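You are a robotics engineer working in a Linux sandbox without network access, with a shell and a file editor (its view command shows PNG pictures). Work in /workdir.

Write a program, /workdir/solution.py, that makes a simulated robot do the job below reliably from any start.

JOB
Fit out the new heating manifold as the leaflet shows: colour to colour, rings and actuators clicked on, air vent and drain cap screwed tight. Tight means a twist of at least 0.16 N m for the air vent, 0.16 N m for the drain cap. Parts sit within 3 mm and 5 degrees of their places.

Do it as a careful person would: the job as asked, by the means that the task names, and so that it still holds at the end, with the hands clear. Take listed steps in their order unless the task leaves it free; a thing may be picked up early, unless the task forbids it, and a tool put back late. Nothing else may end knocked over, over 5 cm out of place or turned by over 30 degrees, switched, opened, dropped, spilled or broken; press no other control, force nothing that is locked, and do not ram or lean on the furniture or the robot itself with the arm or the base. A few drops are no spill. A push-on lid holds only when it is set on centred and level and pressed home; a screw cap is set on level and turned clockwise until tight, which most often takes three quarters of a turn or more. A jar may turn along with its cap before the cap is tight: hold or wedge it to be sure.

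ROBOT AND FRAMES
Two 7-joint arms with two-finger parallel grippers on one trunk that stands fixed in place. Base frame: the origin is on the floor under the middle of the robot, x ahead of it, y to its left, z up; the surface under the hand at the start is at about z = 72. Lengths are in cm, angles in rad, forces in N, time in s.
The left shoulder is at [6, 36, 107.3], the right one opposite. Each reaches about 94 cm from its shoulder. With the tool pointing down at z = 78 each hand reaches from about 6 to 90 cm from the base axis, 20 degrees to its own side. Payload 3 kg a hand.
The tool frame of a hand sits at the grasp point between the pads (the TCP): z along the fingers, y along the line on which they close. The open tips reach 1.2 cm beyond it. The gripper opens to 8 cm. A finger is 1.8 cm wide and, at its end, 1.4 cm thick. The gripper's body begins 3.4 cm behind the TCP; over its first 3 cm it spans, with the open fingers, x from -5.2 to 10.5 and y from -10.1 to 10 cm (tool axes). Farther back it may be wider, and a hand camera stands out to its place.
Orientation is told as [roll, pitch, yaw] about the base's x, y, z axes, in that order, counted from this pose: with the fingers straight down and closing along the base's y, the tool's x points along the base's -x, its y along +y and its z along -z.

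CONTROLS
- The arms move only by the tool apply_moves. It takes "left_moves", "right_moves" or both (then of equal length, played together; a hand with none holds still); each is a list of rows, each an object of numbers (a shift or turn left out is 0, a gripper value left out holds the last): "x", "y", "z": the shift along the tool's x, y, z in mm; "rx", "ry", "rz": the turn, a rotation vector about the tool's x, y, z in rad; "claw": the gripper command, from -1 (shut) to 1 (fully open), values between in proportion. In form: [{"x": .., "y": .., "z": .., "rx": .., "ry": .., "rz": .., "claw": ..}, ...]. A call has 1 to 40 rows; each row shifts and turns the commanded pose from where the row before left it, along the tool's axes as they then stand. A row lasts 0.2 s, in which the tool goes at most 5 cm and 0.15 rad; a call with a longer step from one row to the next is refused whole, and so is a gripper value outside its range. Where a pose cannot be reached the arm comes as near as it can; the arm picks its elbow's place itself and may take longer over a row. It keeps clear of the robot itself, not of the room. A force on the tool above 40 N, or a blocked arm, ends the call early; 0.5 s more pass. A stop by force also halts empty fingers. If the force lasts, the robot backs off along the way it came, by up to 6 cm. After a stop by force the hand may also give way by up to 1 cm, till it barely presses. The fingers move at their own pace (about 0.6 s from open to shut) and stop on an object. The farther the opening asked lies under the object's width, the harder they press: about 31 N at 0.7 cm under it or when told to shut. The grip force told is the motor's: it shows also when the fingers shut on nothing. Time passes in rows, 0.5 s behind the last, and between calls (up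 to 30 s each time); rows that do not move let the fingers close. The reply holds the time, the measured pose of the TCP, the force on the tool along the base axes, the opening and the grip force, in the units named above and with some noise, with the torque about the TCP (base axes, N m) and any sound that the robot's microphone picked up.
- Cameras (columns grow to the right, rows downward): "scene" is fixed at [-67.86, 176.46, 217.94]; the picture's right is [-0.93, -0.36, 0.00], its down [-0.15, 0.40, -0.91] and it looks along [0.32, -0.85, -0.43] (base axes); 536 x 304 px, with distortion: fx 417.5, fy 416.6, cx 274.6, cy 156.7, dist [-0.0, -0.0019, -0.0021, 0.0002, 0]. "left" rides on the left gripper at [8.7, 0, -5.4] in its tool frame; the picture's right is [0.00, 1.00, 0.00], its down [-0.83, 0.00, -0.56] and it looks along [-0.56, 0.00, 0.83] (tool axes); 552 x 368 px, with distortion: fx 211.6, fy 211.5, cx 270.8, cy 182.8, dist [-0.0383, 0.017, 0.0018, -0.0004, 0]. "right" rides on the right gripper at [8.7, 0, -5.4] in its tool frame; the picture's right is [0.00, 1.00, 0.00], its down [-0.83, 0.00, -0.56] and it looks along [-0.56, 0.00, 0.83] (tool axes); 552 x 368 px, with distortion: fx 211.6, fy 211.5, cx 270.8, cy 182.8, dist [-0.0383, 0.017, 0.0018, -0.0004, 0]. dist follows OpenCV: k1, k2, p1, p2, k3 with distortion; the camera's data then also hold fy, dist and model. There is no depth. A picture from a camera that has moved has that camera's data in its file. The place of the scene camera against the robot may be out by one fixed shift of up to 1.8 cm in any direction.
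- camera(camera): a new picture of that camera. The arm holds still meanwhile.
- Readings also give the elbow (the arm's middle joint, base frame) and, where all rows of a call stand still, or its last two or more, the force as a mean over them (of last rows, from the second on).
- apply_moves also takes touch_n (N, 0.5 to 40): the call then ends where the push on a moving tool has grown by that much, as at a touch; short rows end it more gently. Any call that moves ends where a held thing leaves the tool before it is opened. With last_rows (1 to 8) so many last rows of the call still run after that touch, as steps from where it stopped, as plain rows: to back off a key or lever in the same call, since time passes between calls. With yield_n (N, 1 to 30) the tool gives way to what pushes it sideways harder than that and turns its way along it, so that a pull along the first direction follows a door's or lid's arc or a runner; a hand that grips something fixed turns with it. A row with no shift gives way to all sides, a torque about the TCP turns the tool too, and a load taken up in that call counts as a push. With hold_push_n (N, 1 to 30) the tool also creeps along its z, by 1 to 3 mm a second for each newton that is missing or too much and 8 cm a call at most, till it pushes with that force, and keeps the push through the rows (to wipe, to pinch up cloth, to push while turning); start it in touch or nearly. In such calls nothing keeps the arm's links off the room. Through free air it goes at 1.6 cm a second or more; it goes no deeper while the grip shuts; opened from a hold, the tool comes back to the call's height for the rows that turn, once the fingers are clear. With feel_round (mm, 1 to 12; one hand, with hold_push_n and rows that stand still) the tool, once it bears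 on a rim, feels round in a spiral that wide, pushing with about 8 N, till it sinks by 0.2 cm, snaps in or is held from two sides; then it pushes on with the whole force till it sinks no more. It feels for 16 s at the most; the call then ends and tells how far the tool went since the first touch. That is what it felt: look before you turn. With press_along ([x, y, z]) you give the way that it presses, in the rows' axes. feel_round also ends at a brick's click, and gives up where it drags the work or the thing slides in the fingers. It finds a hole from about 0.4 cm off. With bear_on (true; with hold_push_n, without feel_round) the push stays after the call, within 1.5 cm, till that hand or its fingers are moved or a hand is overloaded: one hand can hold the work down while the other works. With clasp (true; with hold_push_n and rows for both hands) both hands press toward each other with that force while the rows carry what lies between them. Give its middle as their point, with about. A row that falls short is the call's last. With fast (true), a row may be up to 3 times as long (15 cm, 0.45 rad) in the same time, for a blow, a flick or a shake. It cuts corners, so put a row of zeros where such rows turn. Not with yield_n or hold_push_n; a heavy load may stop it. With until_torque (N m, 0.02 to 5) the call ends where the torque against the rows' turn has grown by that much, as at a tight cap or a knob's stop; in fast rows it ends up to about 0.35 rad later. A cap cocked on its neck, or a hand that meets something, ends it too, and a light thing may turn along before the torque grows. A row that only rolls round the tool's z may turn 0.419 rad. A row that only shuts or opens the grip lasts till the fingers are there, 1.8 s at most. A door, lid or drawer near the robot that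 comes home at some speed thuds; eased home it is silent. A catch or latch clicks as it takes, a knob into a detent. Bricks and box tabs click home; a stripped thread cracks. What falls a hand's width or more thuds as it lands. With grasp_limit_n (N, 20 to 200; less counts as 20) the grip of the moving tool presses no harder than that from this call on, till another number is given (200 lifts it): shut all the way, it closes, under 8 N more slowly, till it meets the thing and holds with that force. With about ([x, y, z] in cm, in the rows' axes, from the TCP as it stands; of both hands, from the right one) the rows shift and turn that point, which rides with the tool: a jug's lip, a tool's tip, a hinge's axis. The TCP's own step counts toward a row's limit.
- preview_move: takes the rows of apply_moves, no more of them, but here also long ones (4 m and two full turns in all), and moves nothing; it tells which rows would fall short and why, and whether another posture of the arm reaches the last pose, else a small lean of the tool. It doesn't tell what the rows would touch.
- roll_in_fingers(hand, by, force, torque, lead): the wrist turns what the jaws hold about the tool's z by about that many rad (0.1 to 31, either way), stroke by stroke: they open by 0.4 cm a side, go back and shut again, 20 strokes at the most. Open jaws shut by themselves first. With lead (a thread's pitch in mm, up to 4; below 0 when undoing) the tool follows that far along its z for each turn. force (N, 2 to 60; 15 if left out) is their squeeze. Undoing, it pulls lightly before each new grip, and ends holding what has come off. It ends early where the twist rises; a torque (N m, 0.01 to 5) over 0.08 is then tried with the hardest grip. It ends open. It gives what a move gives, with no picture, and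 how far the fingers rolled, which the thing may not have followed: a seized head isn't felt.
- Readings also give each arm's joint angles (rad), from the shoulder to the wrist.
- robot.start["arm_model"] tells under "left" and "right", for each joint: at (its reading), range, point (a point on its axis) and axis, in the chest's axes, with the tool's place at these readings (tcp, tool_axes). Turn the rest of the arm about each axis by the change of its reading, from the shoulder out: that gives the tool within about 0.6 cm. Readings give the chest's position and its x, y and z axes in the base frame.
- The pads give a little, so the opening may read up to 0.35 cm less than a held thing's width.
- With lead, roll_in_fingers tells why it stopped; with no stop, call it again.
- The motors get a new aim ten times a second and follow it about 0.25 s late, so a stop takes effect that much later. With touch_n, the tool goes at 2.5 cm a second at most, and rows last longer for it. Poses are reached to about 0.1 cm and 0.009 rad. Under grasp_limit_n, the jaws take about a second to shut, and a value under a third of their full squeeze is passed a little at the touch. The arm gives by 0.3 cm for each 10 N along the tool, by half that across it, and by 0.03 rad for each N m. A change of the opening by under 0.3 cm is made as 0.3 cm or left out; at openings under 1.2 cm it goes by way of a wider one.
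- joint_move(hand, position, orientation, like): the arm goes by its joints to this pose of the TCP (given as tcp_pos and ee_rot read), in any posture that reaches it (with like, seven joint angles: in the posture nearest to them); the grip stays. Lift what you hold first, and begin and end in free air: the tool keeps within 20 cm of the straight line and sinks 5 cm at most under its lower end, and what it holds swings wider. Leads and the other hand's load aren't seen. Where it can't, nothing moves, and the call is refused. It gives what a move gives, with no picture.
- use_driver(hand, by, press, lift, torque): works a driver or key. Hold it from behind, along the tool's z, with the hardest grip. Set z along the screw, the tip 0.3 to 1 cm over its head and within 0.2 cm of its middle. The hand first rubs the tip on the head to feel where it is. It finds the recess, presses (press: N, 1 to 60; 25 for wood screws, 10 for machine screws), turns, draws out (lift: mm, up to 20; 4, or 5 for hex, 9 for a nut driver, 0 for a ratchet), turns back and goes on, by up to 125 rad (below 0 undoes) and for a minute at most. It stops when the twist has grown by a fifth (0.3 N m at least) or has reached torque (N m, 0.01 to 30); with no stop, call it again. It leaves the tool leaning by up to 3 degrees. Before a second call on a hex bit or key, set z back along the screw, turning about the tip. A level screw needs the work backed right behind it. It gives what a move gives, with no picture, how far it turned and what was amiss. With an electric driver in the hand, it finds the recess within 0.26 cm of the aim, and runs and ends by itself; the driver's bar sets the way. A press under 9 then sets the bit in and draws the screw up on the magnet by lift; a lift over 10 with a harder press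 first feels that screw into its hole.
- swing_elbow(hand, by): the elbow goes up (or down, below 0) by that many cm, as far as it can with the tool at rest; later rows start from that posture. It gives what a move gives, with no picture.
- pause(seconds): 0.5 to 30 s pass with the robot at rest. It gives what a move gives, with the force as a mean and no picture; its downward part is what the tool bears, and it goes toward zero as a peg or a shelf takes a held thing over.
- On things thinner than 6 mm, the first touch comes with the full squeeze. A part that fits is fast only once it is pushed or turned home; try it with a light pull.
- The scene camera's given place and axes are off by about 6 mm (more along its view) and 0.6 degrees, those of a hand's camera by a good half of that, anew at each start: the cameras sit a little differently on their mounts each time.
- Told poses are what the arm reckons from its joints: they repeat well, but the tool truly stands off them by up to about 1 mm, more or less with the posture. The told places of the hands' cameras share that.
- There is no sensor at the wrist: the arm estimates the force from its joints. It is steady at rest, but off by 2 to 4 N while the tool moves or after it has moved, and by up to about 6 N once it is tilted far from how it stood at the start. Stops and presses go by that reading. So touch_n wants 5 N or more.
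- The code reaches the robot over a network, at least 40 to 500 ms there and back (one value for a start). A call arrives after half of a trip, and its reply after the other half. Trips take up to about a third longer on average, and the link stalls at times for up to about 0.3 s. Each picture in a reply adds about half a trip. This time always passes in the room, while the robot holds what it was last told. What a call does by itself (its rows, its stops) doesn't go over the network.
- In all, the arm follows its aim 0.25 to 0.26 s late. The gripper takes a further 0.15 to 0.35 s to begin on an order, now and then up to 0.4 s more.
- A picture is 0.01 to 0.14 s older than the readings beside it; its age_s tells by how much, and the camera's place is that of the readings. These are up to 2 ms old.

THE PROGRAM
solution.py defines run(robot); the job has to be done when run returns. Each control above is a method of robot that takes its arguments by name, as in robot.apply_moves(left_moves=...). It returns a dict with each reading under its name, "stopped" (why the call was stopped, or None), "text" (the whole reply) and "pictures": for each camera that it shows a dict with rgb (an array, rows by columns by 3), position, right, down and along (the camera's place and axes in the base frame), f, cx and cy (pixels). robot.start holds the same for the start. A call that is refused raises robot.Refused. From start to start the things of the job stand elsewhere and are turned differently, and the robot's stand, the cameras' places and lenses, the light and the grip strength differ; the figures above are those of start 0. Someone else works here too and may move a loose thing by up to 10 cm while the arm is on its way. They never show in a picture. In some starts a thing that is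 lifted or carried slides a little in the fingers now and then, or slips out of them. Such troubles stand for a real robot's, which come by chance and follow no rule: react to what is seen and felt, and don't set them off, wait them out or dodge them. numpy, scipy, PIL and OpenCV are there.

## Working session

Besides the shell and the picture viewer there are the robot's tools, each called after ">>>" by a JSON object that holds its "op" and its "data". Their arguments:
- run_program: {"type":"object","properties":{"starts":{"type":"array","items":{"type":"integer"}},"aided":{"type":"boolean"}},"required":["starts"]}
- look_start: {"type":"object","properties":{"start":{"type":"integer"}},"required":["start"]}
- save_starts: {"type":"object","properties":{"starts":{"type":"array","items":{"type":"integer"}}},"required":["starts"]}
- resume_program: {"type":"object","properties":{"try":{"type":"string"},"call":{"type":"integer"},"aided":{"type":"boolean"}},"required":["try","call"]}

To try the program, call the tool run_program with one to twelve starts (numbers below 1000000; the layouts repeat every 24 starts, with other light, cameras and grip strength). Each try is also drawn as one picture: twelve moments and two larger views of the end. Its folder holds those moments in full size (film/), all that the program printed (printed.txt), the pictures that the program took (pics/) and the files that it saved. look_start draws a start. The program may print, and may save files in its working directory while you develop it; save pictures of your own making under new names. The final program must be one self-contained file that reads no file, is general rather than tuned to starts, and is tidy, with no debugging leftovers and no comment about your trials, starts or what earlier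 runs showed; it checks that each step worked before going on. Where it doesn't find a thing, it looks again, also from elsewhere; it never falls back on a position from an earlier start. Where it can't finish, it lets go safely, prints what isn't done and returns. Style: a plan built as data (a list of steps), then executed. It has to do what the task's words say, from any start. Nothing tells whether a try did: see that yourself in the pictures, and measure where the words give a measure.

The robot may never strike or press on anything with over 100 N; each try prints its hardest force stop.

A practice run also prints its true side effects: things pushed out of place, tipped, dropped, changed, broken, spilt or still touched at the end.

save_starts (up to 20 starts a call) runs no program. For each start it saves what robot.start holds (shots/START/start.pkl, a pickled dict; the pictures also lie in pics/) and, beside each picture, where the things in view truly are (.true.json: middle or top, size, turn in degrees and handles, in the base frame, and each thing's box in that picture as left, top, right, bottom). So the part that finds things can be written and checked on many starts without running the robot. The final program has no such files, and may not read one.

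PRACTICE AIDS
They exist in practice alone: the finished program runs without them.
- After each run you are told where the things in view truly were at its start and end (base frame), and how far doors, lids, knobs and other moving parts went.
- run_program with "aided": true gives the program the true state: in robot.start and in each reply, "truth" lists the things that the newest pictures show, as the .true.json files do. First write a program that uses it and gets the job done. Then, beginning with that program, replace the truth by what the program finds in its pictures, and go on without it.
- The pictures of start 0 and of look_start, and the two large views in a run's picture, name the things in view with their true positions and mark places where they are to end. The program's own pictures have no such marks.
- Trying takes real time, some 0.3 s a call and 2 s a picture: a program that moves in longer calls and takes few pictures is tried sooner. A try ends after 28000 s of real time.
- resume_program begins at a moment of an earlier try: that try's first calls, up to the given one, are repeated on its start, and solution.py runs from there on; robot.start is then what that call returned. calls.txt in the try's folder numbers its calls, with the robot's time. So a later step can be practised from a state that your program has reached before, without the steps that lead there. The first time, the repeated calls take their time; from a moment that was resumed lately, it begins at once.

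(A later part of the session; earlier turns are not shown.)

```bash
cd /workdir && cat src/g_fitter.py
```

```text
# ---------------------------------------------------------------- doing the job

@dataclass(frozen=True)
class Step:
    """Fit a part of this kind to the seat at (x, y) in the manifold's frame."""
    kind: Kind
    x: float
    y: float


PLAN = ([Step(CAP, RETURN, STUD), Step(VENT, SUPPLY, STUD)]
        + [Step(kind, bar, y) for kind, bar in ((METER, SUPPLY), (RING, SUPPLY), (INSERT, RETURN))
           for y, _ in CIRCUITS.values()]
        + [Step(ACTUATORS[name], RETURN, y) for name, (y, _) in CIRCUITS.items()]
        + [Step(RED_DIAL, SUPPLY, WELL), Step(BLUE_DIAL, RETURN, WELL)])

# Places (x, y, z, yaw, pitch) from which the left hand looks over the table; the right hand's are mirrored.
LOOKOUTS = [(66, 6, 92, 0, 0), (72, 14, 90, -0.9, -0.25), (72, 8, 90, 0.9, 0.2), (64, 30, 92, 0, 0),
            (80, 28, 92, 0, 0.15), (72, 40, 92, -1.3, 0.1), (74, 42, 92, 0.7, 0)]
MORE_LOOKOUTS = [(60, 42, 92, -0.5, 0), (58, 20, 90, -1.5, 0.3), (60, 0, 90, 0.3, 0.3), (72, 2, 92, -1.2, 0.1),
                 (76, 14, 92, -0.3, 0.15), (76, 22, 90, -2.4, 0.2), (81, 40, 92, -0.5, 0.1)]
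PARKING = (66, 48, 100, 0, 0)
OVERHEAD = 92
FIRM_PUSH, FULL_PUSH, THREAD_PITCH, TIGHT_TWIST = 20, 28, 0.15, 0.18
ATTEMPTS = 16        # carries and mishaps allowed for one step


def lookout(side, x, y, z, yaw, pitch):
    return pose((x, SIGNS[side] * y, z), turn(UP * SIGNS[side] * yaw) @ turn((0, pitch, 0)) @ DOWN)


def log(*items):  # DEV
    with open("log.txt", "a") as file:  # DEV
        print("  ", *[np.round(item, 2) + 0.0 if isinstance(item, (float, np.ndarray)) else item for item in items], file=file)  # DEV


class Fitter:
    """Carries out the steps with one arm at a time."""

    def __init__(self, robot):
        self.arms = {side: Arm(robot, side) for side in SIGNS}
        self.arm, self.world, self.refused = self.arms["left"], None, []
        self.held = self.hold = self.grips = None    # the part in the fingers, its pose in the tool frame, the grip

    def record(self, what, part, expected):  # DEV
        import pickle  # DEV
        picture = dict(self.arm.last, rgb=cv2.imencode(".jpg", self.arm.last["rgb"], [1, 97])[1])  # DEV
        camera = self.arm.camera  # DEV
        with open("record.pkl", "ab") as file:  # DEV
            pickle.dump(dict(what=what, picture=picture, camera=(camera.mount, camera.fix, camera.wood), opening=self.arm.opening, tool=self.arm.tool, side=self.arm.side, kind=part.kind.name, expected=expected, manifold=self.world.manifold, others=[(p.kind.name, p.pose, p.fitted) for p in self.world.parts if p is not part]), file)  # DEV

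    def record_survey(self, views):  # DEV
        import pickle  # DEV
        with open("surveys.pkl", "ab") as file:  # DEV
            pickle.dump(dict(views=[(dict(v.picture, rgb=cv2.imencode(".jpg", v.picture["rgb"], [1, 95])[1]), (v.camera.mount, v.camera.fix, v.camera.wood)) for v in views], calls=CALLS[0], manifold=self.world.manifold, parts=[(p.kind.name, p.pose, p.fitted) for p in self.world.parts]), file)  # DEV

    # -- getting about

    def go_overhead(self, goal):
        arm = self.arm
        risen = raised(arm.tool, max(OVERHEAD - arm.tool[2, 3], 0))
        if not arm.move(risen, risen, goal):
            raise Trouble("the arm was stopped on its way: " + arm.stopped)

    def park(self):
        self.go_overhead(lookout(self.arm.side, *PARKING))
        if self.arm.is_twisted:
            log("twisted", self.arm.side, self.arm.joints)  # DEV
            self.arm.untwist()
            log("untwisted", self.arm.joints, self.arm.stopped)  # DEV

    def use(self, side):
        """Make this the working arm, with the other one out of its way."""
        if side != self.arm.side:
            self.park()
            self.arm = self.arms[side]
        if self.arm.is_twisted:
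            self.park()
        return self.arm

    def travel(self, goal, opening):
        """Rise, cross and come down to a safe height over the goal."""
        arm = self.arm
        if self.held:
            self.held.pose = arm.tool @ self.hold
        way = between(arm.side, arm.tool, goal, 2.5 if self.held else 3.5)
        levels, safe = Planner(self.world).levels(arm.side, way, {opening, arm.opening}, self.held)
        levels = np.maximum(levels, np.linspace(arm.tool[2, 3], safe, len(way)))
        way, end = [raised(tool, level - tool[2, 3]) for tool, level in zip(way, levels)], raised(goal, safe - goal[2, 3])
        rows = arm.path(way[0], way[0], *way, way[-1], end)
        if not self.held:
            rows[len(arm.path(way[0]))].update(claw(opening))
        if not (arm.play(rows) and arm.trim(end, 0.15)):
            log("short", end[:3, 3], arm.tool[:3, 3], arm.joints)  # DEV
            if not arm.is_twisted:
                self.refused.append((arm.side, goal))
            raise Trouble("the arm did not get where it was sent " + arm.stopped)

    # -- looking

    def missing(self):
        kinds = [step.kind for step in PLAN]
        for part in self.world.parts:
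            kinds.remove(part.kind)
        return kinds

    def scan(self, side, lookouts):
        pictures = []
        for place in lookouts:
            arm = self.use(side)
            self.go_overhead(lookout(side, *place))
            if arm.opening < 7.5:
                arm.open(8)
            pictures.append(arm.picture())
        if arm.camera.wood is None:
            arm.camera.wood = wood_tone(pictures[:3])
        return [View(picture, arm.camera, arm.opening) for picture in pictures]

    def survey(self, step):
        """Look over the table with both hands, from more places if something is not found."""
        views = {side: [] for side in sorted(SIGNS, key=lambda side: (side == self.arm.side) != bool(self.world))}
        for lookouts in (LOOKOUTS, MORE_LOOKOUTS):
            for side in views:
                views[side] += self.scan(side, lookouts)
            everything = views["right"] + views["left"]
            rough = spot_manifold(everything)
            if rough is None:
                continue
            if not self.world:
                self.world = World(calibrate(calibrate(rough, views["left"]), views["right"]))
            elif not self.world.track_manifold(everything):
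                self.world.move_manifold(rough)
                self.world.track_manifold(everything)
            self.world.review(everything)
            known = list(self.world.parts)  # DEV
            self.record_survey(everything)  # DEV
            if step.kind in self.missing():
                self.world.search_seat(step.kind, self.seat(step), everything)
            self.world.search(self.missing(), everything)
            log("survey", self.world.manifold[:3, 3], "missing", [kind.name for kind in self.missing()])  # DEV
            [log("  new", part.kind.name, part.middle, np.degrees(part.tilt), np.array(part.score)) for part in self.world.parts if part not in known]  # DEV
            if not self.missing():
                return
        if not self.world:
            raise Trouble("the manifold is not to be seen")

    def watch_hold(self, view):
        """Measure how the part now sits in the fingers."""
        part = self.held
        part.pose = self.arm.tool @ self.hold
        expected = part.pose  # DEV
        self.record("hold", part, expected)  # DEV
        share = self.world.track(part, view, HELD)
        log("hold", share, "shift", part.middle - Part(part.kind, expected).middle, "tilt", part.pose[:2, 2] - expected[:2, 2], "q", self.arm.joints)  # DEV
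        if share < -0.12:
            raise Trouble(f"the {part.kind.name} does not sit in the fingers as it should")
        self.hold = np.linalg.inv(self.arm.tool) @ part.pose

    # -- taking, setting down and dragging

    def hover(self, transfer):
        """Bring the hand over the part; False if the arm cannot make the carry."""
        arm = self.use(transfer.side)
        for goals in ([transfer.pick], [transfer.pick, transfer.place]):
            if not arm.reaches(*goals):
                log("refused", len(goals), arm.joints)  # DEV
                self.refused.append((arm.side, goals[-1]))
                return False
        self.travel(transfer.pick, transfer.grips.opening)
        return True

    def close_in(self, transfer):
        """Measure the part under the hand; the tool pose at which to meet it, or None to plan anew."""
        arm, part = self.arm, transfer.part
        view, before = arm.look(), part.pose
        self.record("pick", part, before)  # DEV
        share = self.world.track(part, view, RESTING if part.at_rest else LEANING)
        log("pick", share, view.outline_match(part.solids, self.world.scene([part])), "shift", part.middle - Part(part.kind, before).middle, "tilt", part.pose[:, 2][:3] - before[:3, 2], "q", arm.joints)  # DEV
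        if self.world.reconsider(part, [view]):
            return None
        if share < 0.08 or self.world.has_changed(view):
            raise Trouble(f"things have moved near the {part.kind.name}")
        if view.is_reversed(part):
            part.pose = part.reversed
            return None
        pick = onto(before, part.pose) @ transfer.pick
        return pick if np.linalg.norm(pick[:3, 3] - transfer.pick[:3, 3]) < 0.4 else None

    def take(self, part, grips, pick):
        """Grip the part; if that fails it is forgotten, to be looked for afresh."""
        arm = self.arm
        if arm.ease_to(pick, tries=3) and arm.trim(pick):
            arm.open(0)
            log("grip", arm.opening, "of", grips.width, "off", arm.tool[:3, 3] - pick[:3, 3], "F", arm.force)  # DEV
            if -0.25 < arm.opening - grips.width < 0.45:
                self.held, self.hold, self.grips = part, np.linalg.inv(grips.tools[0]), grips
                return
            arm.open(grips.opening)
        log("no grip", arm.tool[:3, 3] - pick[:3, 3], arm.stopped)  # DEV
        self.refused.append((arm.side, pick))
        self.world.parts.remove(part)
        raise Trouble(f"the fingers did not close on the {part.kind.name}")

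    def is_caught(self):
        """Lift the held part gently; True if something holds it back."""
        arm, start = self.arm, self.arm.tool
        return not any(arm.ease_to(raised(start, 1), 0.2, 6) for _ in range(2)) and arm.tool[2, 3] < start[2, 3] + 0.3

    def let_go(self):
        self.held.pose = self.arm.tool @ self.hold
        self.held = None
        self.arm.open(self.grips.opening)

    def set_down(self, transfer):
        arm, part = self.arm, self.held
        self.travel(transfer.place, arm.opening)
        self.watch_hold(arm.look())
        place = onto(part.pose, transfer.target) @ arm.tool
        arm.trim(raised(place, arm.tool[2, 3] - place[2, 3]), 0.15)
        arm.ease_to(raised(place, 0.8))
        arm.ease_to(raised(place, -0.05), 0.15, 5, tries=3)
        log("down", arm.tool[:3, 3] - place[:3, 3], arm.stopped[-30:], "F", arm.force)  # DEV
        if arm.tool[2, 3] > place[2, 3] + 0.6:
            self.refused.append((arm.side, transfer.place))
            raise Trouble(f"something is in the way of setting the {part.kind.name} down")
        self.let_go()
        self.world.settle(part)

    def drag(self, transfer, pick):
        """Press the shut fingers lightly on the part and slide it along."""
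        arm = self.arm
        if not arm.ease_to(raised(pick, 0.6), tries=3):
            self.refused.append((arm.side, pick))
            raise Trouble(f"something is in the way of sliding the {transfer.part.kind.name}")
        arm.ease_to(raised(pick, -0.7), 0.15, 5)
        log("drag from", arm.tool[:3, 3] - pick[:3, 3], arm.force)  # DEV
        goal = transfer.place @ np.linalg.inv(transfer.pick) @ arm.tool
        arm.play(rows_along([arm.tool] * 4 + list(between(arm.side, arm.tool, goal, 0.3))),
                 hold_push_n=6, press_along=arm.downward)
        log("drag to", arm.tool[:3, 3] - goal[:3, 3], arm.force, arm.stopped)  # DEV
        transfer.part.pose = transfer.target

    def free_hand(self, carries=2):
        """After a trouble: set down what is still in the fingers, where there is room or else right here."""
        arm, part = self.arm, self.held
        if part and abs(arm.opening - self.grips.width) < 0.5 and "left the tool" not in arm.stopped:
            planner = Planner(self.world, self.refused)
            grips = replace(self.grips, tools=np.linalg.inv(self.hold)[None])
            transfers = [transfer for rest in RESTS
                         for transfer in sorted(planner.set_down(arm.side, part, grips, arm.tool[None], rest), key=cheapest)]
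            try:
                if transfers and carries > 0 and not self.is_caught():
                    self.set_down(transfers[0])
                else:
                    arm.ease_to(raised(arm.tool, BOARD_TOP - arm.tool[2, 3]), 0.3, 6, tries=3)
            except Trouble as trouble:
                print(f"{part.kind.name}: {trouble}")
                self.free_hand(carries - 1)
        if self.held:
            self.let_go()

    # -- fitting

    def seat(self, step):
        return pose(within(self.world.manifold, np.array([step.x, step.y, step.kind.seat])))

    def aim(self, step, transfer):
        """Hold the part just over its seat, as the camera sees both."""
        arm, part = self.arm, self.held
        home = onto(transfer.place @ self.hold, self.seat(step)) @ transfer.place
        self.travel(home, arm.opening)
        rim = Planner(self.world).rim(part, self.seat(step))
        for _ in range(3):
            if not arm.ease_to(raised(home, rim + 1.2), tries=3):
                raise Trouble("something stands over its seat")
            view = arm.look()
            self.watch_hold(view)
            if not self.world.track_manifold([view]):
                raise Trouble("the manifold has moved")
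            guess, home = home, self.home(step)
            if abs(home - guess).max() < 0.3:
                break
        arm.trim(raised(home, rim + 0.4), 0.04)

    def home(self, step):
        """The tool pose that has the held part home on its seat."""
        return onto(self.arm.tool @ self.hold, self.seat(step)) @ self.arm.tool

    def enter(self, step, feel):
        """Lower the part till it bears; False if it stays on a rim, even after feeling round if that is asked."""
        arm, kind, home = self.arm, step.kind, self.home(step)
        for touch in (6, 9):
            arm.ease_to(raised(arm.tool, home[2, 3] - arm.tool[2, 3] - 0.1), 0.2, touch)
            log("touch", kind.seat + arm.tool[2, 3] - home[2, 3], arm.tool[:2, 3] - home[:2, 3], "F", arm.force, arm.heard)  # DEV
            if arm.tool[2, 3] - home[2, 3] < kind.mouth - kind.seat:
                return True
        if feel:
            arm.play([{}] * 8, hold_push_n=8, feel_round=4, press_along=arm.downward)
            log("felt", kind.seat + arm.tool[2, 3] - home[2, 3], arm.tool[:2, 3] - home[:2, 3], arm.stopped)  # DEV
        return arm.tool[2, 3] - home[2, 3] < kind.mouth - kind.seat

    def press(self, done):
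        """Push straight down in small steps, giving way sideways, till it snaps, is done or bears the full push.

        Takes the load off again, and tells how high the tool stood and how hard it pushed."""
        arm = self.arm
        start, calm, sent = arm.tool[:3, 3], arm.force, np.zeros(3)
        inward, load = unit((shoulder(arm.side) - start) * (1, 1, 0)), np.zeros(3)
        for _ in range(24):
            if "snap" in arm.heard or load[2] > FULL_PUSH or done(arm.tool[2, 3], load[2]):
                break
            push = (0.25 if load[2] < FIRM_PUSH else 0.15) * (0.15 * inward - UP) + 0.008 * load * (1, 1, 0)
            if not arm.shift(push):
                return arm.tool[2, 3], np.inf
            sent, load = sent + push, arm.force - calm
        height = arm.tool[2, 3]
        log("press", height - start[2], "load", load, "sent", sent, arm.heard)  # DEV
        arm.shift(0.9 * (arm.tool[:3, 3] - start - sent))
        return height, load[2]

    def press_held(self, step):
        """Push the held part home; True if it clicked or came to a firm stop just there."""
        home, clicks = self.home(step)[2, 3], step.kind.fastening == "click"
        height, load = self.press(lambda height, load: height < home + 0.1 and load > FIRM_PUSH and not clicks)
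        log("pressed", height - home, load)  # DEV
        return "snap" in self.arm.heard if clicks else load > FIRM_PUSH and abs(height - home) < 0.2

    def press_top(self, transfer):
        """Push a started part home with the fingertips; True if it clicked or bore the full push just there."""
        home = transfer.place[2, 3] - HOVER
        self.arm.ease_to(raised(transfer.pick, 0.3))
        self.arm.ease_to(raised(transfer.place, -HOVER), 0.2, 6)
        height, load = self.press(lambda height, load: height < home - 0.5)
        log("pushed", height - home, load, self.arm.tool[:2, 3] - transfer.place[:2, 3])  # DEV
        return "snap" in self.arm.heard or load > FULL_PUSH and abs(height - home) < 0.35

    def screw(self, step):
        """Turn the part clockwise, stroke by stroke; True once it has stood a firm twist in three strokes out of four."""
        arm, start, firm = self.arm, self.arm.tool, []
        pivot, angle = (start @ self.hold)[:3, 3], STROKE * 2 * np.pi / len(SPINS)
        sink, height = THREAD_PITCH * angle / (2 * np.pi), pivot[2] - self.seat(step)[2, 3]
        for stroke in range(18):
            drop = min(0.1 + stroke * sink, height + 0.1)
            arc = [raised(nudged(start, np.r_[0, 0, 0, -UP * angle * share], pivot), -drop - sink * share)
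                   for share in np.linspace(0, 1, 17)]
            if stroke:
                back = [tool for tool in arc if (turn_vector(tool[:3, :3] @ arm.tool[:3, :3].T) @ UP) > 0.02]
                arm.play(rows_along([arm.tool] + back[::-1]))
                arm.trim(arc[0], 0.04)
                arm.open(0)
            arm.play(rows_along([arm.tool] + arc[1:]), until_torque=0.6)
            halted, torque = "torque grew" in arm.stopped, arm.torque[2]
            force = arm.force  # DEV
            arm.open(self.grips.opening)
            firm.append(halted or torque - arm.torque[2] > TIGHT_TWIST)
            log("stroke", stroke, arm.tool[2, 3] - start[2, 3], "T", torque, "open", arm.torque[2], "twist", torque - arm.torque[2], "F", force, arm.force, halted, arm.heard)  # DEV
            if sum(firm[-4:]) == 3:
                return True
        return False

    def fit(self, step, transfer):
        """Fasten the held part on its seat and let go of it; True if it felt fast."""
        inside = self.held.stands_on(self.seat(step))
        for feel in (False, False, True):
            if not inside:
                self.aim(step, transfer)
                inside = self.enter(step, feel) or self.is_caught()
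        if not inside:
            raise Trouble("it found no way into its seat")
        fast = self.screw(step) if step.kind.fastening == "screw" else self.press_held(step)
        self.let_go()
        return fast

    def stands_proud(self, part, step):
        """Draw the hand back and see how far the part stands over its seat."""
        arm = self.arm
        self.travel(arm.tool, arm.opening)
        view = arm.look()
        if not self.world.track_manifold([view]):
            raise Trouble("the manifold has moved")
        part.pose, part.at_rest = self.seat(step), False
        self.record("seated", part, part.pose)  # DEV
        share = self.world.track(part, view, SEATED)
        log("seated", share, "proud", part.pose[2, 3] - self.seat(step)[2, 3])  # DEV
        if share < 0:
            raise Trouble("it is not to be seen on its seat")
        return part.pose[2, 3] - self.seat(step)[2, 3]

    def advance(self, step):
        """Make one carry toward the step; True once the step is done."""
        seat = self.seat(step)
        parts = [part for part in self.world.parts if part.kind is step.kind and not part.fitted]
        parts = [part for part in parts if self.world.on_manifold(part.middle)] or parts
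        transfer = Planner(self.world, self.refused).next_transfer(parts, seat)
        if not transfer:
            self.refused.clear()
            raise Trouble(f"no {step.kind.name} can be taken")
        log(">>", transfer.part.kind.name, transfer.side, transfer.part.middle, transfer.way, transfer.target[:3, 3], transfer.cost, "lean", np.degrees(np.arccos(-transfer.pick[2, 2] * 0.99999)), np.degrees(np.arccos(-transfer.place[2, 2] * 0.99999)), "calls", CALLS[0])  # DEV
        if not self.hover(transfer):
            return False
        part, arm = transfer.part, self.arm
        pick = transfer.pick if part.stands_on(seat) else self.close_in(transfer)
        if pick is None:
            return False
        arm.trim(raised(pick, arm.tool[2, 3] - pick[2, 3]))
        arm.heard = ""
        if transfer.way == "drag":
            self.drag(transfer, pick)
            self.survey(step)
            return False
        if transfer.way == "push":
            fast, leeway = self.press_top(transfer), 0.35
        else:
            self.take(part, transfer.grips, pick)
            if transfer.way == "set down":
                self.set_down(transfer)
                return False
            fast, leeway = self.fit(step, transfer), 0.22 if step.kind.crown else 0.35
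        if self.stands_proud(part, step) < leeway and fast:
            part.pose, part.fitted = self.seat(step), True
        return part.fitted

    def carry_out(self, step):
        """Work at the step till it is done, looking afresh after each trouble; False if it is no use."""
        stale, troubles = not self.world, []
        for _ in range(ATTEMPTS):
            try:
                if stale:
                    self.free_hand()
                    self.survey(step)
                stale = False
                if self.advance(step):
                    return True
            except (Trouble, self.arm.robot.Refused) as trouble:
                print(f"{step.kind.name}: {trouble}")
                log("!!", step.kind.name, str(trouble), self.arm.tool[:3, 3], "calls", CALLS[0])  # DEV
                stale = True
                troubles.append(str(trouble))
                if troubles.count(troubles[-1]) > 4:
                    break
        return False


CALLS = [0]  # DEV
def run(robot):
    class Counter:  # DEV
        def __getattr__(self, name, robot=robot):  # DEV
            CALLS[0] += name in ("apply_moves", "camera", "preview_move", "joint_move")  # DEV
            return getattr(robot, name)  # DEV
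    robot = Counter()  # DEV
    fitter = Fitter(robot)
    left = list(PLAN)
    while left and fitter.carry_out(left[0]):
        left.pop(0)
    if left:
        print("Not done:", ", ".join(step.kind.name for step in left))
    try:
        fitter.free_hand()
        fitter.park()
    except (Trouble, robot.Refused) as trouble:
        print("The arm is not parked:", trouble)
```

```bash
cd /workdir && cat src/e_planner.py
```

```text
# ---------------------------------------------------------------- choosing grips

SIGNS = {"right": -1, "left": 1}
DOWN = np.diag([-1.0, 1.0, -1.0])                       # tool axes with the fingers straight down
UPPER_ARM, FOREARM, FOREARM_KINK, TOOL_LENGTH, WRIST_OFFSET = 32.65, 39.25, 0.21, 20.7, 8.8
ROLL_MIDDLE, ROLL_RANGE = 0.78, 2.55                    # of the last joint, counted away from the arm's side
SPINS = np.array([pose(axes=turn(UP * angle)) for angle in np.radians(np.arange(0, 360, 15))])
CELL, CORNER, CELLS = 0.15, np.array([35.0, -90.0]), np.array([560, 1200])
MARGINS = {0.15: 0, 0.3: 2.5, 0.45: 1.0, 0.75: 0.5}     # room round the hand -> cost of not having it
SPARE_OPENING = 1.1
STROKE = 8                                              # a screwing stroke, in steps of SPINS
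DETOUR = 3.0                                            # cost of setting a part down on the way
BRINK = 1.0                                             # a part that lies this near the board's edge is not safe
HOVER = 0.25                                            # planned gap under fingertips that are to bear on a part
UPRIGHT, TOP_NEAR, TOP_FAR, INVERTED = RESTS = range(4)    # ways to set a part down; the middle two are lying


def shoulder(side):
    return np.array([6, 36 * SIGNS[side], 107.3])


def bearing(side, point):
    x, y, _ = point - shoulder(side)
    return math.atan2(y, x)


def posture(side, tools):
    """For each tool pose: the wrist's centre, the reach to spare and the roll of the last joint."""
    axis = tools[..., :3, 2]
    flange = tools[..., :3, 3] - TOOL_LENGTH * axis
    inward = unit(np.cross(axis, np.cross(shoulder(side) - flange, axis)))
    wrist, middle = flange + WRIST_OFFSET * inward, -SIGNS[side] * ROLL_MIDDLE
    roll = np.arctan2((inward * tools[..., :3, 1]).sum(-1), (inward * tools[..., :3, 0]).sum(-1))
    spare = UPPER_ARM + FOREARM - np.linalg.norm(wrist - shoulder(side), axis=-1)
    return wrist, spare, (roll - middle + np.pi) % (2 * np.pi) - np.pi + middle


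def overbend(side, wrists, tools):
    """How far the wrist has to bend back past its comfortable range, with the elbow up."""
    ahead = wrists - shoulder(side)
    span, level = np.linalg.norm(ahead, axis=-1), unit(ahead * (1, 1, 0))
    corner = np.arccos(np.minimum((span ** 2 + FOREARM ** 2 - UPPER_ARM ** 2) / (2 * span * FOREARM), 1))
    forearm_dip = corner + FOREARM_KINK - np.arcsin(ahead[..., 2] / span)
    return np.maximum(forearm_dip - np.arctan2(-tools[..., 2, 2], (tools[..., :3, 2] * level).sum(-1)) - 0.3, 0)


@lru_cache(maxsize=32)
def hand_points(opening):
    """Points on the fingers and on the rest of the hand, in the tool frame."""
    solids = hand_solids(opening)
    fingers = solids["at"][:, 2] > -3.4
    return skin(solids[fingers], 0.5), skin(solids[~fingers], 1.2)


def arm_points(side, tools, opening):
    """Points on the hand and under the wrist for each tool pose, lowered by the headroom they need."""
    fingers, body = hand_points(round(opening, 1))
    points = np.r_[fingers, body] @ tools[:, :3, :3].swapaxes(1, 2) + tools[:, None, :3, 3]
    points[..., 2] -= np.r_[np.where(fingers[:, 2] > -1, 0.13, 0.3), np.full(len(body), 0.4)]
    wrist = posture(side, tools)[0]
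    ahead = unit(wrist - shoulder(side))
    across = unit(np.cross(ahead, tools[:, :3, 2]))
    grid = np.stack(np.meshgrid(np.arange(-6, 4.1, 2), np.arange(-10, 10.1, 2)), -1).reshape(-1, 2)
    return np.concatenate([points, wrist[:, None] + grid @ np.stack([ahead, across], 1) - 6.2 * UP], 1)


def relief(solids, heights=None):
    """The height of the solids as seen from above, on top of the given heights."""
    heights = np.zeros(CELLS, np.float32) if heights is None else heights.copy()
    for solid in solids:
        extent = abs(solid["axes"][:2]) @ solid["half"]
        low, high = (np.clip((solid["at"][:2] + sign * extent - CORNER) // CELL + (sign > 0), 0, CELLS).astype(int)
                     for sign in (-1, 1))
        window, eye = heights[low[0]:high[0], low[1]:high[1]], solid["at"] + 1e4 * UP
        spots = (np.argwhere(np.ones_like(window)) + low + 0.5) * CELL + CORNER
        rays = unit(np.c_[spots - eye[:2], np.full(len(spots), -1e4)])
        top = eye[2] + cast(solid[None], eye, rays)[0] * rays[:, 2]
        np.maximum(window, top.reshape(window.shape), out=window, casting="same_kind")
    return heights


def widened(heights, margin):
    steps = np.arange(-round(margin / CELL), round(margin / CELL) + 1) * CELL
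    return cv2.dilate(heights, (np.hypot(steps, steps[:, None]) < margin + CELL / 2).astype(np.uint8))


def depth(points, *reliefs):
    """How far each set of points lies under each relief at the most."""
    cells = np.clip(((points[..., :2] - CORNER) / CELL).astype(int), 0, CELLS - 1) @ (CELLS[1], 1)
    return [(heights.ravel()[cells] - points[..., 2]).max(-1) for heights in reliefs]


@dataclass(eq=False)
class Grips:
    """Ways to hold a part: tool poses in its frame and their costs."""
    tools: np.ndarray
    costs: np.ndarray
    width: float
    opening: float

    def only(self, chosen):
        return Grips(self.tools[chosen], self.costs[chosen], self.width, self.opening)


@lru_cache(maxsize=None)
def side_grips(kind, corners=False):
    """Grips across a part at any lean to its axis; with corners, also anywhere on its waist and on the pads."""
    heights = {height: 0.3 * rank for rank, height in enumerate(kind.grips)}
    pads = {(0, 0.2): 0.05, (0, 0.5): 0, (0, 0.8): 0.4}
    if corners:
        low, high = kind.waist
        heights = dict(zip(np.linspace(low + 0.35, high - 0.35, 5), (2, 1, 0.5, 1, 2))) | heights
        pads |= {(-0.55, 0.85): 2, (0.55, 0.85): 2}
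    tools, costs = zip(*[(pose(UP * height, turn((0, lean, 0)) @ DOWN) @ pose((-x, 0, -z)), first_cost + second_cost)
                         for height, first_cost in heights.items() for (x, z), second_cost in pads.items()
                         for lean in np.radians(np.arange(-180, 180, 7.5))])
    return Grips(np.array(tools), np.array(costs), kind.width, 2 * kind.girth + SPARE_OPENING)


@lru_cache(maxsize=None)
def fingertips(height=0, opening=0):
    """Poses of the hand in which its lowest edge is just over the point at that height."""
    leans = np.radians(np.arange(-45, 46, 7.5))
    tools = [pose(UP * (height + HOVER), turn((0, lean, 0)) @ DOWN) @ pose((0.9 * np.sign(lean), 0, -1.2))
             for lean in leans]
    return Grips(np.array(tools), np.zeros(len(tools)), opening, opening)


@lru_cache(maxsize=None)
def end_grips(kind):
    """Grips on a lying part's two ends."""
    tools = [pose(UP * kind.height / 2, turn(UP * lean) @ turn((way * np.pi / 2, 0, 0))) @ pose(-UP * out)
             for way in (-1, 1) for lean in np.radians((0, 7.5)) for out in (0.2, 0.5, 0.8)]
    return Grips(np.array(tools), np.full(len(tools), 3.0), kind.height, kind.height + SPARE_OPENING)


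@dataclass(eq=False)
class Transfer:
    """One carry: which hand takes which part, how, and where it leaves it."""
    cost: float
    side: str
    part: Part
    grips: Grips
    pick: np.ndarray
    place: np.ndarray
    target: np.ndarray   # the part's pose after the carry
    way: str             # fit, push, set down or drag


class Planner:
    """Finds carries that are in reach and keep the hand clear of everything but the part."""

    def __init__(self, world, refused=()):
        self.world, self.refused, self.reliefs = world, refused, {}
        walls = [box((-40, 50), (way * 61, way * 100), (0, 28), ANY) for way in (-1, 1)]
        self.fixed = relief(join([placed(join(walls), world.board),
                                  world.scene([part for part in world.parts if not part.fitted])]))

    def heights(self, without):
        """Reliefs of everything but these parts, one for each margin."""
        if without not in self.reliefs:
            loose = [part.solids for part in self.world.parts if not part.fitted and part not in without]
            heights = relief(join(loose), self.fixed)
            self.reliefs[without] = [widened(heights, margin) for margin in MARGINS]
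        return self.reliefs[without]

    def rate(self, side, tools, grips, held, without):
        """Cost of coming straight down to each tool pose, round the held part; infinite where it can't be done."""
        wrists, spare, roll = posture(side, tools)
        roll = abs(roll + SIGNS[side] * ROLL_MIDDLE)
        lean = np.arccos(np.clip(-tools[..., 2, 2], -1, 1))
        costs = ((lean / 0.6) ** 2 + 20 * tools[..., 2, 1] ** 2 + 0.05 * roll ** 2
                 + 0.6 * np.maximum(2.5 - spare, 0) + 12 * overbend(side, wrists, tools))
        possible = (spare > 0.4) & (roll < ROLL_RANGE) & (lean < 0.95) & (abs(tools[..., 2, 1]) < 0.2)
        for other_side, tool in self.refused:
            possible &= (other_side != side) | (abs(tools - tool).max((-1, -2)) > 0.3)
        costs[~possible] = np.inf
        if possible.any():
            tools, heights = tools[possible], self.heights(without)
            own, *others = depth(arm_points(side, tools, grips.opening), relief(held.solids), *heights)
            pads = hand_points(grips.width)[0] @ tools[:, :3, :3].swapaxes(1, 2) + tools[:, None, :3, 3]
            blocked = np.max([own, others[0], depth(pads, heights[0])[0] + 0.13], 0) > 0
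            costs[possible] += np.where(blocked, np.inf, list(MARGINS.values()) @ (np.array(others) > 0))
        return costs

    def approach(self, side, grips, frame, held, without, screwing=False):
        """For each grip: the cost of its best turn about the frame's axis, and that tool pose."""
        tools = frame @ SPINS[:, None] @ grips.tools
        costs = self.rate(side, tools, grips, held, without)
        if screwing:
            costs = 2 * np.max([np.roll(costs, step, 0) for step in range(STROKE + 1)], 0)
        return costs.min(0), tools[costs.argmin(0), np.arange(len(grips.costs))]

    def takes(self, side, grips, frame, held, without):
        """The grips with which the hand can take the part, at their full cost, and the tool poses."""
        costs, tools = self.approach(side, grips, frame, held, without)
        chosen = np.isfinite(costs)
        return Grips(grips.tools, grips.costs + costs, grips.width, grips.opening).only(chosen), tools[chosen]

    def carry(self, side, part, grips, picks, target, way):
        """The best transfer to the target with one of these grips, as a list of one or none."""
        screwing = way == "fit" and part.kind.fastening == "screw"
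        costs, places = self.approach(side, grips, target, Part(part.kind, target), (part,), screwing)
        costs = costs + grips.costs + 0.03 * np.linalg.norm(picks[:, :3, 3] - target[:3, 3], axis=1)
        return [Transfer(costs[best], side, part, grips.only([best]), picks[best], places[best], target, way)
                for best in np.argsort(costs)[:1] if costs[best] < np.inf]

    def levels(self, side, tools, openings, held):
        """The heights at which tool poses along a way pass well over everything, without steep ramps or dips.

        A part is carried low, so that it would not fall far; an empty hand also clears parts that are out of sight."""
        points = np.concatenate([arm_points(side, tools, opening) for opening in openings], 1)
        floor = BOARD_TOP + (1.2 if held else METER.height)
        if held:
            load = skin(placed(held.solids, np.linalg.inv(tools[0])), 0.8)
            points = np.concatenate([points, load @ tools[:, :3, :3].swapaxes(1, 2) + tools[:, None, :3, 3]], 1)
        safe = tools[:, 2, 3] + depth(points, np.maximum(widened(self.heights((held,))[-1], 0.75), floor))[0] + 0.8
        apart = np.linalg.norm(tools[:, None, :2, 3] - tools[:, :2, 3], axis=-1)
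        ramped = (safe - 0.8 * np.maximum(apart - 3, 0)).max(1)
        return np.minimum(np.maximum.accumulate(ramped), np.maximum.accumulate(ramped[::-1])[::-1]), safe[-1]

    def rim(self, part, seat):
        """How high over the seat the part's foot has to be to clear what it is to slide into or over."""
        return depth(seat[None, :3, 3], self.heights((part,))[-1])[0]

    def direct(self, part, frame, seat):
        """Transfers that take the part from the frame straight to the seat."""
        grips, held = side_grips(part.kind), Part(part.kind, frame)
        return [transfer for side in SIGNS for transfer in
                self.carry(side, part, *self.takes(side, grips, frame, held, (part,)), seat, "fit")]

    def finish(self, part, seat):
        """Transfers that fasten a part which already stands on its seat: turned by its sides or pushed on its top."""
        kind = part.kind
        grips, way = (side_grips(kind), "fit") if kind.fastening == "screw" else (fingertips(*kind.crown), "push")
        return [replace(transfer, pick=raised(transfer.place, part.pose[2, 3] - seat[2, 3]))
                for side in SIGNS for transfer in self.carry(side, part, grips, seat @ grips.tools, seat, way)]

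    def spots(self, part, middle):
        """Free places on a stretch of the board with the cost of their flaws: little room, or the table's edge near."""
        others = join([placed(MANIFOLD, self.world.manifold), placed(HOLDERS, self.world.board)]
                      + [other.solids for other in self.world.parts if other is not part])
        x, y = (axis.ravel() for axis in np.meshgrid(np.arange(-15.5, -8 if abs(middle) < 20 else 0), np.arange(-3, 4, 1.5)))
        points = within(self.world.board, np.c_[x, y + middle, 0 * x])
        room = gap(others, points + UP) - max(part.kind.radius, part.kind.height / 2)
        costs = np.maximum(3 - room, 0) + 0.3 * np.maximum(-7.5 - x, 0) + 0.03 * x + 0.01 * abs(y)
        costs[room < 1] = np.inf
        while costs.min() < np.inf:
            best = points[costs.argmin()]
            yield best, costs.min()
            costs[np.linalg.norm(points - best, axis=1) < 3.5] = np.inf

    def set_down(self, side, part, grips, picks, rest):
        """For each stretch of the board, a transfer that leaves the part there in the given way."""
        kind, transfers = part.kind, []
        tilts = {UPRIGHT: [0], INVERTED: [180]}.get(rest, dict.fromkeys((kind.side_rests[-1], 90)))
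        for middle in np.arange(-32, 33, 8) if len(picks) else ():
            for (spot, flaws), tilt in product(self.spots(part, middle), tilts):
                heading = bearing(side, spot) + np.pi * (rest == TOP_NEAR)
                target = self.world.resting(kind, spot, kind.height / 2, math.radians(tilt), heading)
                found = self.carry(side, part, grips, picks, target, "set down")
                if found:
                    transfers.append(replace(found[0], cost=found[0].cost + flaws))
                    break
        return transfers

    def ways(self, kind, frame, cramped):
        """Grips, their frame and the way in which the part is left, the most useful first.

        A lying part may be gripped askew, as the closing pads swing it into line, or by its ends unless it is hollow."""
        sides, corners = side_grips(kind), side_grips(kind, True)
        if cramped:
            sides = corners = replace(corners, opening=corners.opening - 0.45)
        axis, middle = frame[:3, 2], Part(kind, frame).middle
        yield from ((sides, frame, UPRIGHT), (corners, frame, UPRIGHT), (sides, frame, TOP_NEAR))
        if axis[2] < -0.4:
            yield from ((corners, frame, rest) for rest in (TOP_NEAR, TOP_FAR, INVERTED))
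        elif axis[2] < 0.4:
            level = nudged(frame, np.r_[0, 0, 0, np.cross(axis, -UP) * axis[2]], middle)
            holds = [(sides, frame)] if kind in ACTUATORS.values() else [(end_grips(kind), level), (sides, frame)]
            yield from ((grips, nudged(where, np.r_[0, 0, 0, UP * skew], middle), TOP_NEAR)
                        for skew in (0, 0.25, -0.25, 0.5, -0.5) for grips, where in holds)

    def aside(self, part, frame, without, cramped=False, righting=False):
        """Transfers that take the part from the frame to a free spot, as nearly upright as can be.

        With righting, only such as leave it more nearly upright than it was."""
        for grips, where, rest in self.ways(part.kind, frame, cramped):
            if righting and rest != UPRIGHT and (frame[2, 2] > -0.4 or rest == INVERTED):
                break
            held = Part(part.kind, frame)
            transfers = [transfer for side in SIGNS for transfer in
                         self.set_down(side, part, *self.takes(side, grips, where, held, without), rest)]
            if transfers:
                return transfers
        return []

    def unblock(self, part, involved=()):
        """Transfers that clear away a loose part that is in the way of taking this one."""
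        loose = tuple(other for other in self.world.parts if not other.fitted)
        for wish in sorted(self.aside(part, part.pose, loose), key=cheapest)[:1]:
            points = arm_points(wish.side, wish.pick[None], wish.grips.opening)
            for other in loose:
                if other not in involved + (part,) and depth(points, widened(relief(other.solids), 0.45))[0] > 0:
                    transfers = self.aside(other, other.pose, (other,)) or self.unblock(other, involved + (part,))
                    if transfers:
                        return transfers
        return []

    def drags(self, part):
        """Transfers that slide the part under the shut fingertips to where it can be gripped."""
        top = pose(np.r_[part.middle[:2], relief(part.solids).max()])
        scene, outside, transfers = self.world.scene([part]), skin(part.solids, 0.4), []
        for side in SIGNS:
            tools = (top @ SPINS[:, None] @ fingertips().tools).reshape(-1, 4, 4)
            costs = self.rate(side, tools, fingertips(), part, (part,))
            tools, costs = tools[costs < np.inf], costs[costs < np.inf]
            for shift in [length * spin[:3, 0] for length in (2.5, 5, 8) for spin in SPINS[::2] if len(tools)]:
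                target = pose(shift) @ part.pose
                way = np.linspace(0.2, 1, 5)[:, None] * shift
                if gap(scene, outside + way[:, None]).min() < -0.15 or np.ptp(self.world.ground(part.middle + way)):
                    continue
                total = costs + np.max([self.rate(side, pose(by) @ tools, fingertips(), part, (part,)) for by in way], 0)
                pick, cost = tools[total.argmin()], total.min() + 0.3 * np.linalg.norm(shift)
                transfers += [Transfer(cost + later.cost, side, part, fingertips(), pick, pose(shift) @ pick, target, "drag")
                              for later in (self.aside(part, target, (part,)) if cost < np.inf else ())]
        return transfers

    def secure(self):
        """Transfers that bring in parts which lie so near the board's edge that a jolt could roll them off."""
        ground = self.world.ground
        return [transfer for part in self.world.parts
                if abs(part.pose[2, 2]) < 0.05 and ground(part.middle + BRINK * SPINS[:, :3, 0]).min() < ground(part.middle)
                for transfer in self.aside(part, part.pose, (part,))]

    def onward(self, transfer, seat):
        """The least cost of bringing a part to the seat from where the transfer leaves it."""
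        part, frame = transfer.part, transfer.target
        costs = [later.cost for later in self.direct(part, frame, seat)]
        if not costs and frame[2, 2] < 0.9:
            costs = [2 * DETOUR + later.cost for later in self.aside(part, frame, (part,), righting=True)]
        return min(costs, default=30)

    def next_transfer(self, parts, seat):
        """The next carry on the cheapest way of bringing one of the parts to the seat, or None."""
        for part in parts:
            if part.stands_on(seat):
                return min(self.finish(part, seat), key=cheapest, default=None)
        urgent = self.secure()
        if urgent:
            return min(urgent, key=cheapest)
        transfers = [transfer for part in parts for transfer in self.direct(part, part.pose, seat)]
        if all(transfer.cost > DETOUR for transfer in transfers):
            for detour in sorted((detour for part in parts for detour in self.aside(part, part.pose, (part,))), key=cheapest):
                if all(transfer.cost > DETOUR + detour.cost / 2 for transfer in transfers):
                    transfers.append(replace(detour, cost=DETOUR + (detour.cost + self.onward(detour, seat)) / 2))
        for remedy in (self.unblock, lambda part: self.aside(part, part.pose, (part,), cramped=True), self.drags):
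            for part in parts:
                transfers = transfers or remedy(part)
        return min(transfers, key=cheapest, default=None)


def cheapest(transfer):
    return transfer.cost
```

```bash
cd /workdir && ls runs | tail -20 && ls runs/026*58* && grep -n "twist\|!!\|refused\|short" runs/026*58*/log.txt | grep -v stroke | head -40; echo; grep -n "twisted\|!!\|refused\|short" runs/026*59*/log.txt | head -30
```

```text
024_start42
024_start43
024_start48
024_start49
024_start54
024_start57
025_start42
026_start50
026_start51
026_start52
026_start53
026_start55
026_start56
026_start58
026_start59
026_start64
026_start65
026_start66
026_start78
027_start78
calls.txt
film
film.png
log.txt
pics
printed.txt
record.pkl
solution.py
surveys.pkl
59:   !! air vent the part slipped out of the fingers [64.98 11.69 78.57] calls 163
72:   !! air vent the fingers did not close on the air vent [67.38 15.51 79.78] calls 221
73:   !! air vent the arm was stopped on its way: stopped in row 4 (right hand): the force on the tool passed its limit at 51 N (the readings are from after the stop) (hand on the other arm); the commanded pose is now the measured one [67.1  14.88 84.3 ] calls 222
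74:   !! air vent the arm was stopped on its way: stopped in row 4 (left hand): the force on the tool passed its limit at 57 N (the readings are from after the stop) (hand on the other arm); the commanded pose is now the measured one [66.66 14.36 86.21] calls 223
75:   !! air vent the arm was stopped on its way: stopped in row 3 (right hand): the force on the tool passed its limit at 56 N (the readings are from after the stop) (hand on the other arm); the commanded pose is now the measured one [66.76 13.66 88.07] calls 224
76:   !! air vent the arm was stopped on its way: stopped in row 4 (left hand): the force on the tool passed its limit at 49 N (the readings are from after the stop) (hand on the other arm); the commanded pose is now the measured one [67.17 12.92 89.89] calls 225
84:   refused 1 [-0.39  0.26  0.21  1.92 -0.07  0.96 -0.15]
86:   refused 1 [-0.39  0.26  0.21  1.92 -0.07  0.96 -0.15]
88:   short [67.36 15.63 80.92] [67.04 13.9  81.51] [ 0.3   1.13  0.55  1.15 -0.35  0.85 -0.88]
89:   !! air vent the arm did not get where it was sent  [67.04 13.9  81.51] calls 295
95:   refused 1 [-0.3   0.26  0.11  1.92 -0.04  0.96 -0.18]
97:   refused 1 [-0.3   0.26  0.11  1.92 -0.04  0.96 -0.18]
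99:   refused 1 [-0.3   0.26  0.11  1.92 -0.04  0.96 -0.18]
101:   refused 1 [-0.3   0.26  0.11  1.92 -0.04  0.96 -0.18]

28:   !! drain cap something is in the way of setting the blue actuator down [ 71.55 -36.37  76.07] calls 45
83:   refused 1 [-0.04  0.63  0.17  1.57 -2.6  -0.57  2.05]
85:   refused 1 [-0.04  0.63  0.17  1.57 -2.6  -0.57  2.05]
87:   refused 1 [-0.04  0.63  0.17  1.57 -2.6  -0.57  2.05]
89:   refused 1 [-0.04  0.63  0.17  1.57 -2.6  -0.57  2.05]
91:   refused 1 [-0.04  0.63  0.17  1.57 -2.6  -0.57  2.05]
93:   refused 1 [-0.04  0.63  0.17  1.57 -2.6  -0.57  2.05]
95:   refused 1 [-0.04  0.63  0.17  1.57 -2.6  -0.57  2.05]
97:   refused 1 [-0.04  0.63  0.17  1.57 -2.6  -0.57  2.05]
99:   refused 1 [-0.04  0.63  0.17  1.57 -2.6  -0.57  2.05]
101:   refused 1 [-0.04  0.63  0.17  1.57 -2.6  -0.57  2.05]
103:   refused 1 [-0.04  0.63  0.17  1.57 -2.6  -0.57  2.05]
105:   refused 1 [-0.04  0.63  0.17  1.57 -2.6  -0.57  2.05]
107:   refused 1 [-0.04  0.63  0.17  1.57 -2.6  -0.57  2.05]
109:   refused 1 [-0.04  0.63  0.17  1.57 -2.6  -0.57  2.05]
111:   refused 1 [-0.04  0.63  0.17  1.57 -2.6  -0.57  2.05]
113:   refused 1 [-0.04  0.63  0.17  1.57 -2.6  -0.57  2.05]
```

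```bash
cd /workdir && sed -n 35,76p runs/026_start58/log.txt | cut -c1-220; echo ------; sed -n 66,84p runs/026_start59/log.txt | cut -c1-220
```

```text
   stroke 0 -0.1 T -0.1 open -0.1 twist 0.0 F [ 6.5  2.8 -2.2] [-0.1  0.1 -1.3] False 
   stroke 1 -0.25 T -0.13 open -0.13 twist 0.0 F [ 8.5  2.5 -1.6] [-1.5 -1.1 -0.6] False 
   stroke 2 -0.27 T -0.08 open -0.09 twist 0.01 F [ 4.1  1.6 -0.7] [ 0.   0.5 -0.8] False 
   stroke 3 -0.32 T 0.01 open -0.04 twist 0.05 F [-0.5  3.6 -1.7] [-0.6  0.4 -1.5] False 
   stroke 4 -0.32 T -0.11 open -0.05 twist -0.06 F [ 1.4  0.7 -2.7] [-1.2  1.  -0.8] False 
   stroke 5 -0.4 T -0.08 open -0.12 twist 0.04 F [-0.9  1.3 -5.8] [-0.4 -0.1 -1.8] False 
   stroke 6 -0.39 T -0.14 open -0.17 twist 0.03 F [-0.5  0.7 -2.7] [-4.3  0.   0.2] False 
   stroke 7 -0.52 T -0.21 open -0.08 twist -0.13 F [-2.2  3.4 -0.7] [-0.8  1.8 -1. ] False 
   stroke 8 -0.55 T 0.15 open -0.02 twist 0.17 F [-0.8  2.7 -1. ] [-2.9  0.  -2.9] False 
   stroke 9 -0.55 T -0.39 open -0.19 twist -0.2 F [-2.4  1.6 -2.5] [-1.3  1.3 -2.5] True 
   stroke 10 -0.58 T -0.52 open -0.22 twist -0.3 F [-2.2 -0.6 -0.7] [-1.6 -0.3 -0.6] True 
   stroke 11 -0.63 T -0.33 open -0.18 twist -0.15 F [-2.2  1.8 -0.9] [-2.   0.  -1.4] True 
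   outline 0.69 [0.   0.03 0.  ]
   seated 0.89 proud -0.07
   >> air vent right [ 84.06 -30.04  74.43] set down [67.46 14.29 74.43] 10.59 lean 7.5 7.5 calls 132
   pick 0.87 0.76 shift [0.08 0.26 0.  ] tilt [0.02 0.05 0.  ] q [-0.03  1.08  0.13  1.08  0.    0.93 -1.19]
   grip 5.2 of 5.27 off [ 0.08 -0.01  0.03] F [ 0.1 -1.5 -0.9]
   hold 0.92 shift [-0.12  0.01 -0.11] tilt [ 0.01 -0.01] q [ 0.58  1.14  0.22  1.07 -0.4   0.98 -1.35]
   down [ 0.09  0.04 -0.04]  F [-0.7  0.2 -2.1]
   >> air vent left [65.51 12.66 74.43] set down [67.43 15.62 72.9 ] 6.25 lean 52.5 37.5 calls 149
   pick 0.89 0.8 shift [ 0.42 -0.2   0.  ] tilt [ 0.02 -0.02  0.  ] q [ 0.58  0.65 -0.05  1.94 -1.43  0.83 -0.73]
   >> air vent left [65.93 12.45 74.43] set down [67.43 15.62 72.9 ] 6.24 lean 52.49 37.5 calls 155
   pick 0.92 0.79 shift [-0.01  0.01  0.  ] tilt [0. 0. 0.] q [ 0.59  0.67 -0.04  1.91 -1.39  0.86 -0.73]
   grip 2.99 of 3.0 off [-0.06 -0.05  0.02] F [ 1.3  4.  -1.1]
   !! air vent the part slipped out of the fingers [64.98 11.69 78.57] calls 163
   outline 0.75 [ 0.04 -0.02  0.  ]
   on seat? air vent [-0.63  0.1 ] 0.27
   survey [78.85 -0.45 72.9 ] missing []
     new air vent [65.56 12.28 74.43] 90.0 [10.92  0.84]
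   >> air vent left [65.56 12.28 74.43] set down [67.43 15.62 72.9 ] 6.25 lean 52.5 37.5 calls 195
   pick 0.91 0.74 shift [0.07 0.01 0.  ] tilt [-0.01  0.01  0.  ] q [ 0.59  0.66 -0.04  1.91 -1.37  0.86 -0.74]
   grip 2.99 of 3.0 off [ 0.02  0.03 -0.02] F [0.  5.2 0.3]
   hold 0.8 shift [ 0.12 -0.15  0.05] tilt [-0.01  0.02] q [-0.06  0.88  0.13  1.74 -1.74 -0.37  1.  ]
   down [ 0.   -0.06 -0.06]  F [ 0.5 -0.3  0.7]
   >> air vent right [67.43 15.57 75.54] fit [ 82.84 -13.95  77.95] 1.94 lean 15.0 15.0 calls 208
   pick 0.88 0.83 shift [-0.18  0.13  0.  ] tilt [0. 0. 0.] q [ 0.31  1.15  0.57  1.14 -0.46  0.78 -0.55]
   no grip [ 0.16 -0.07  2.99] stopped in row 4 (right hand): the force on the tool changed by as much as was asked (hand on the other arm); the commanded pose now lies on the row's line, as far along as the tool got
   !! air vent the fingers did not close on the air vent [67.38 15.51 79.78] calls 221
   !! air vent the arm was stopped on its way: stopped in row 4 (right hand): the force on the tool passed its limit at 51 N (the readings are from after the stop) (hand on the other arm); the commanded pose is now the m
   !! air vent the arm was stopped on its way: stopped in row 4 (left hand): the force on the tool passed its limit at 57 N (the readings are from after the stop) (hand on the other arm); the commanded pose is now the me
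   !! air vent the arm was stopped on its way: stopped in row 3 (right hand): the force on the tool passed its limit at 56 N (the readings are from after the stop) (hand on the other arm); the commanded pose is now the m
   !! air vent the arm was stopped on its way: stopped in row 4 (left hand): the force on the tool passed its limit at 49 N (the readings are from after the stop) (hand on the other arm); the commanded pose is now the me
------
   hold 0.54 shift [ 0.1   0.09 -0.01] tilt [ 0.01 -0.02] q [-0.14  1.17  0.66  1.07 -0.45  0.94 -0.93]
   outline 0.68 [0.03 0.03 0.  ]
   touch 5.53 [ 0.02 -0.07] F [ 0.3 -2.5  0.5] 
   stroke 0 -0.09 T -0.05 open -0.05 twist 0.0 F [-4.8 -2.3  4.6] [ 0.8 -0.2  1.1] False 
   stroke 1 -0.21 T -0.04 open -0.05 twist 0.01 F [-3.7 -3.3  3.9] [ 2.7 -0.6  2.3] False 
   stroke 2 -0.3 T -0.06 open -0.06 twist 0.0 F [-3.6 -3.   1.9] [1.7 0.2 0.4] False 
   stroke 3 -0.39 T 0.03 open 0.04 twist -0.01 F [-3.5 -1.2  1. ] [ 2.  -0.7  0.9] False 
   stroke 4 -0.3 T 0.07 open 0.09 twist -0.02 F [-4.7 -2.1  5.5] [ 1.4 -1.5  0.8] False 
   stroke 5 -0.43 T -0.01 open 0.01 twist -0.02 F [-6.6 -4.9  4. ] [ 0.  -1.1  0.4] False 
   stroke 6 -0.52 T 0.06 open 0.0 twist 0.06 F [-4.1 -2.2  0.3] [-0.2 -0.2  0.5] False 
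   stroke 7 -0.5 T -0.06 open -0.1 twist 0.04 F [-2.6 -2.4  1.9] [ 1.3 -2.4  2. ] False 
   stroke 8 -0.57 T -0.06 open 0.09 twist -0.15 F [-0.7 -2.6  1.5] [ 0.6 -1.6  1.7] True 
   stroke 9 -0.5 T 0.07 open 0.13 twist -0.06 F [ 2.7 -1.7  2.7] [ 1.3 -1.   1.1] True 
   stroke 10 -0.5 T -0.02 open 0.05 twist -0.07 F [ 1.  -0.8  1.9] [-0.3 -2.   1.6] True 
   outline 0.66 [-0.04 -0.01  0.  ]
   seated 0.67 proud -0.12
   >> flow meter left [ 66.82 -16.07  75.75] fit [82.84  7.1  77.3 ] 1.23 lean 15.0 15.0 calls 287
   refused 1 [-0.04  0.63  0.17  1.57 -2.6  -0.57  2.05]
   >> flow meter left [ 66.82 -16.07  75.75] fit [82.84  7.1  77.3 ] 1.25 lean 15.0 15.0 calls 289
```

```bash
cd /workdir && sed -n 160,226p runs/026_start58/calls.txt | cut -c1-200
```

```text
160 357.4 s apply_moves
161 358.4 s apply_moves
162 360.3 s apply_moves
163 362.0 s apply_moves
164 363.6 s apply_moves
165 369.8 s apply_moves
166 371.3 s apply_moves
167 371.6 s camera
168 374.7 s apply_moves
169 375.1 s camera
170 379.5 s apply_moves
171 379.8 s camera
172 382.9 s apply_moves
173 383.4 s camera
174 386.5 s apply_moves
175 386.9 s camera
176 391.3 s apply_moves
177 391.6 s camera
178 396.2 s apply_moves
179 396.5 s camera
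180 399.6 s apply_moves
181 403.8 s apply_moves
182 405.2 s apply_moves
183 405.6 s camera
184 408.6 s apply_moves
185 408.9 s camera
186 413.3 s apply_moves
187 413.7 s camera
188 416.7 s apply_moves
189 417.0 s camera
190 419.4 s apply_moves
191 419.8 s camera
192 423.4 s apply_moves
193 423.7 s camera
194 428.4 s apply_moves
195 428.8 s camera
196 441.0 s apply_moves
197 441.3 s preview_move
198 441.7 s preview_move
199 448.3 s apply_moves
200 448.7 s camera
201 452.9 s apply_moves
202 454.4 s apply_moves
203 459.7 s apply_moves
204 460.0 s camera
205 461.5 s apply_moves
206 462.9 s apply_moves
207 464.9 s apply_moves
208 466.4 s apply_moves
209 469.5 s apply_moves
210 469.8 s preview_move
211 470.2 s preview_move
212 477.8 s apply_moves
213 479.0 s apply_moves
214 480.1 s apply_moves
215 480.4 s camera
216 482.3 s apply_moves
217 483.4 s apply_moves
218 484.4 s apply_moves
219 486.0 s apply_moves
220 487.7 s apply_moves
221 489.5 s apply_moves
222 491.2 s apply_moves
223 492.8 s apply_moves
224 494.2 s apply_moves
225 495.7 s apply_moves
226 499.1 s apply_moves
```

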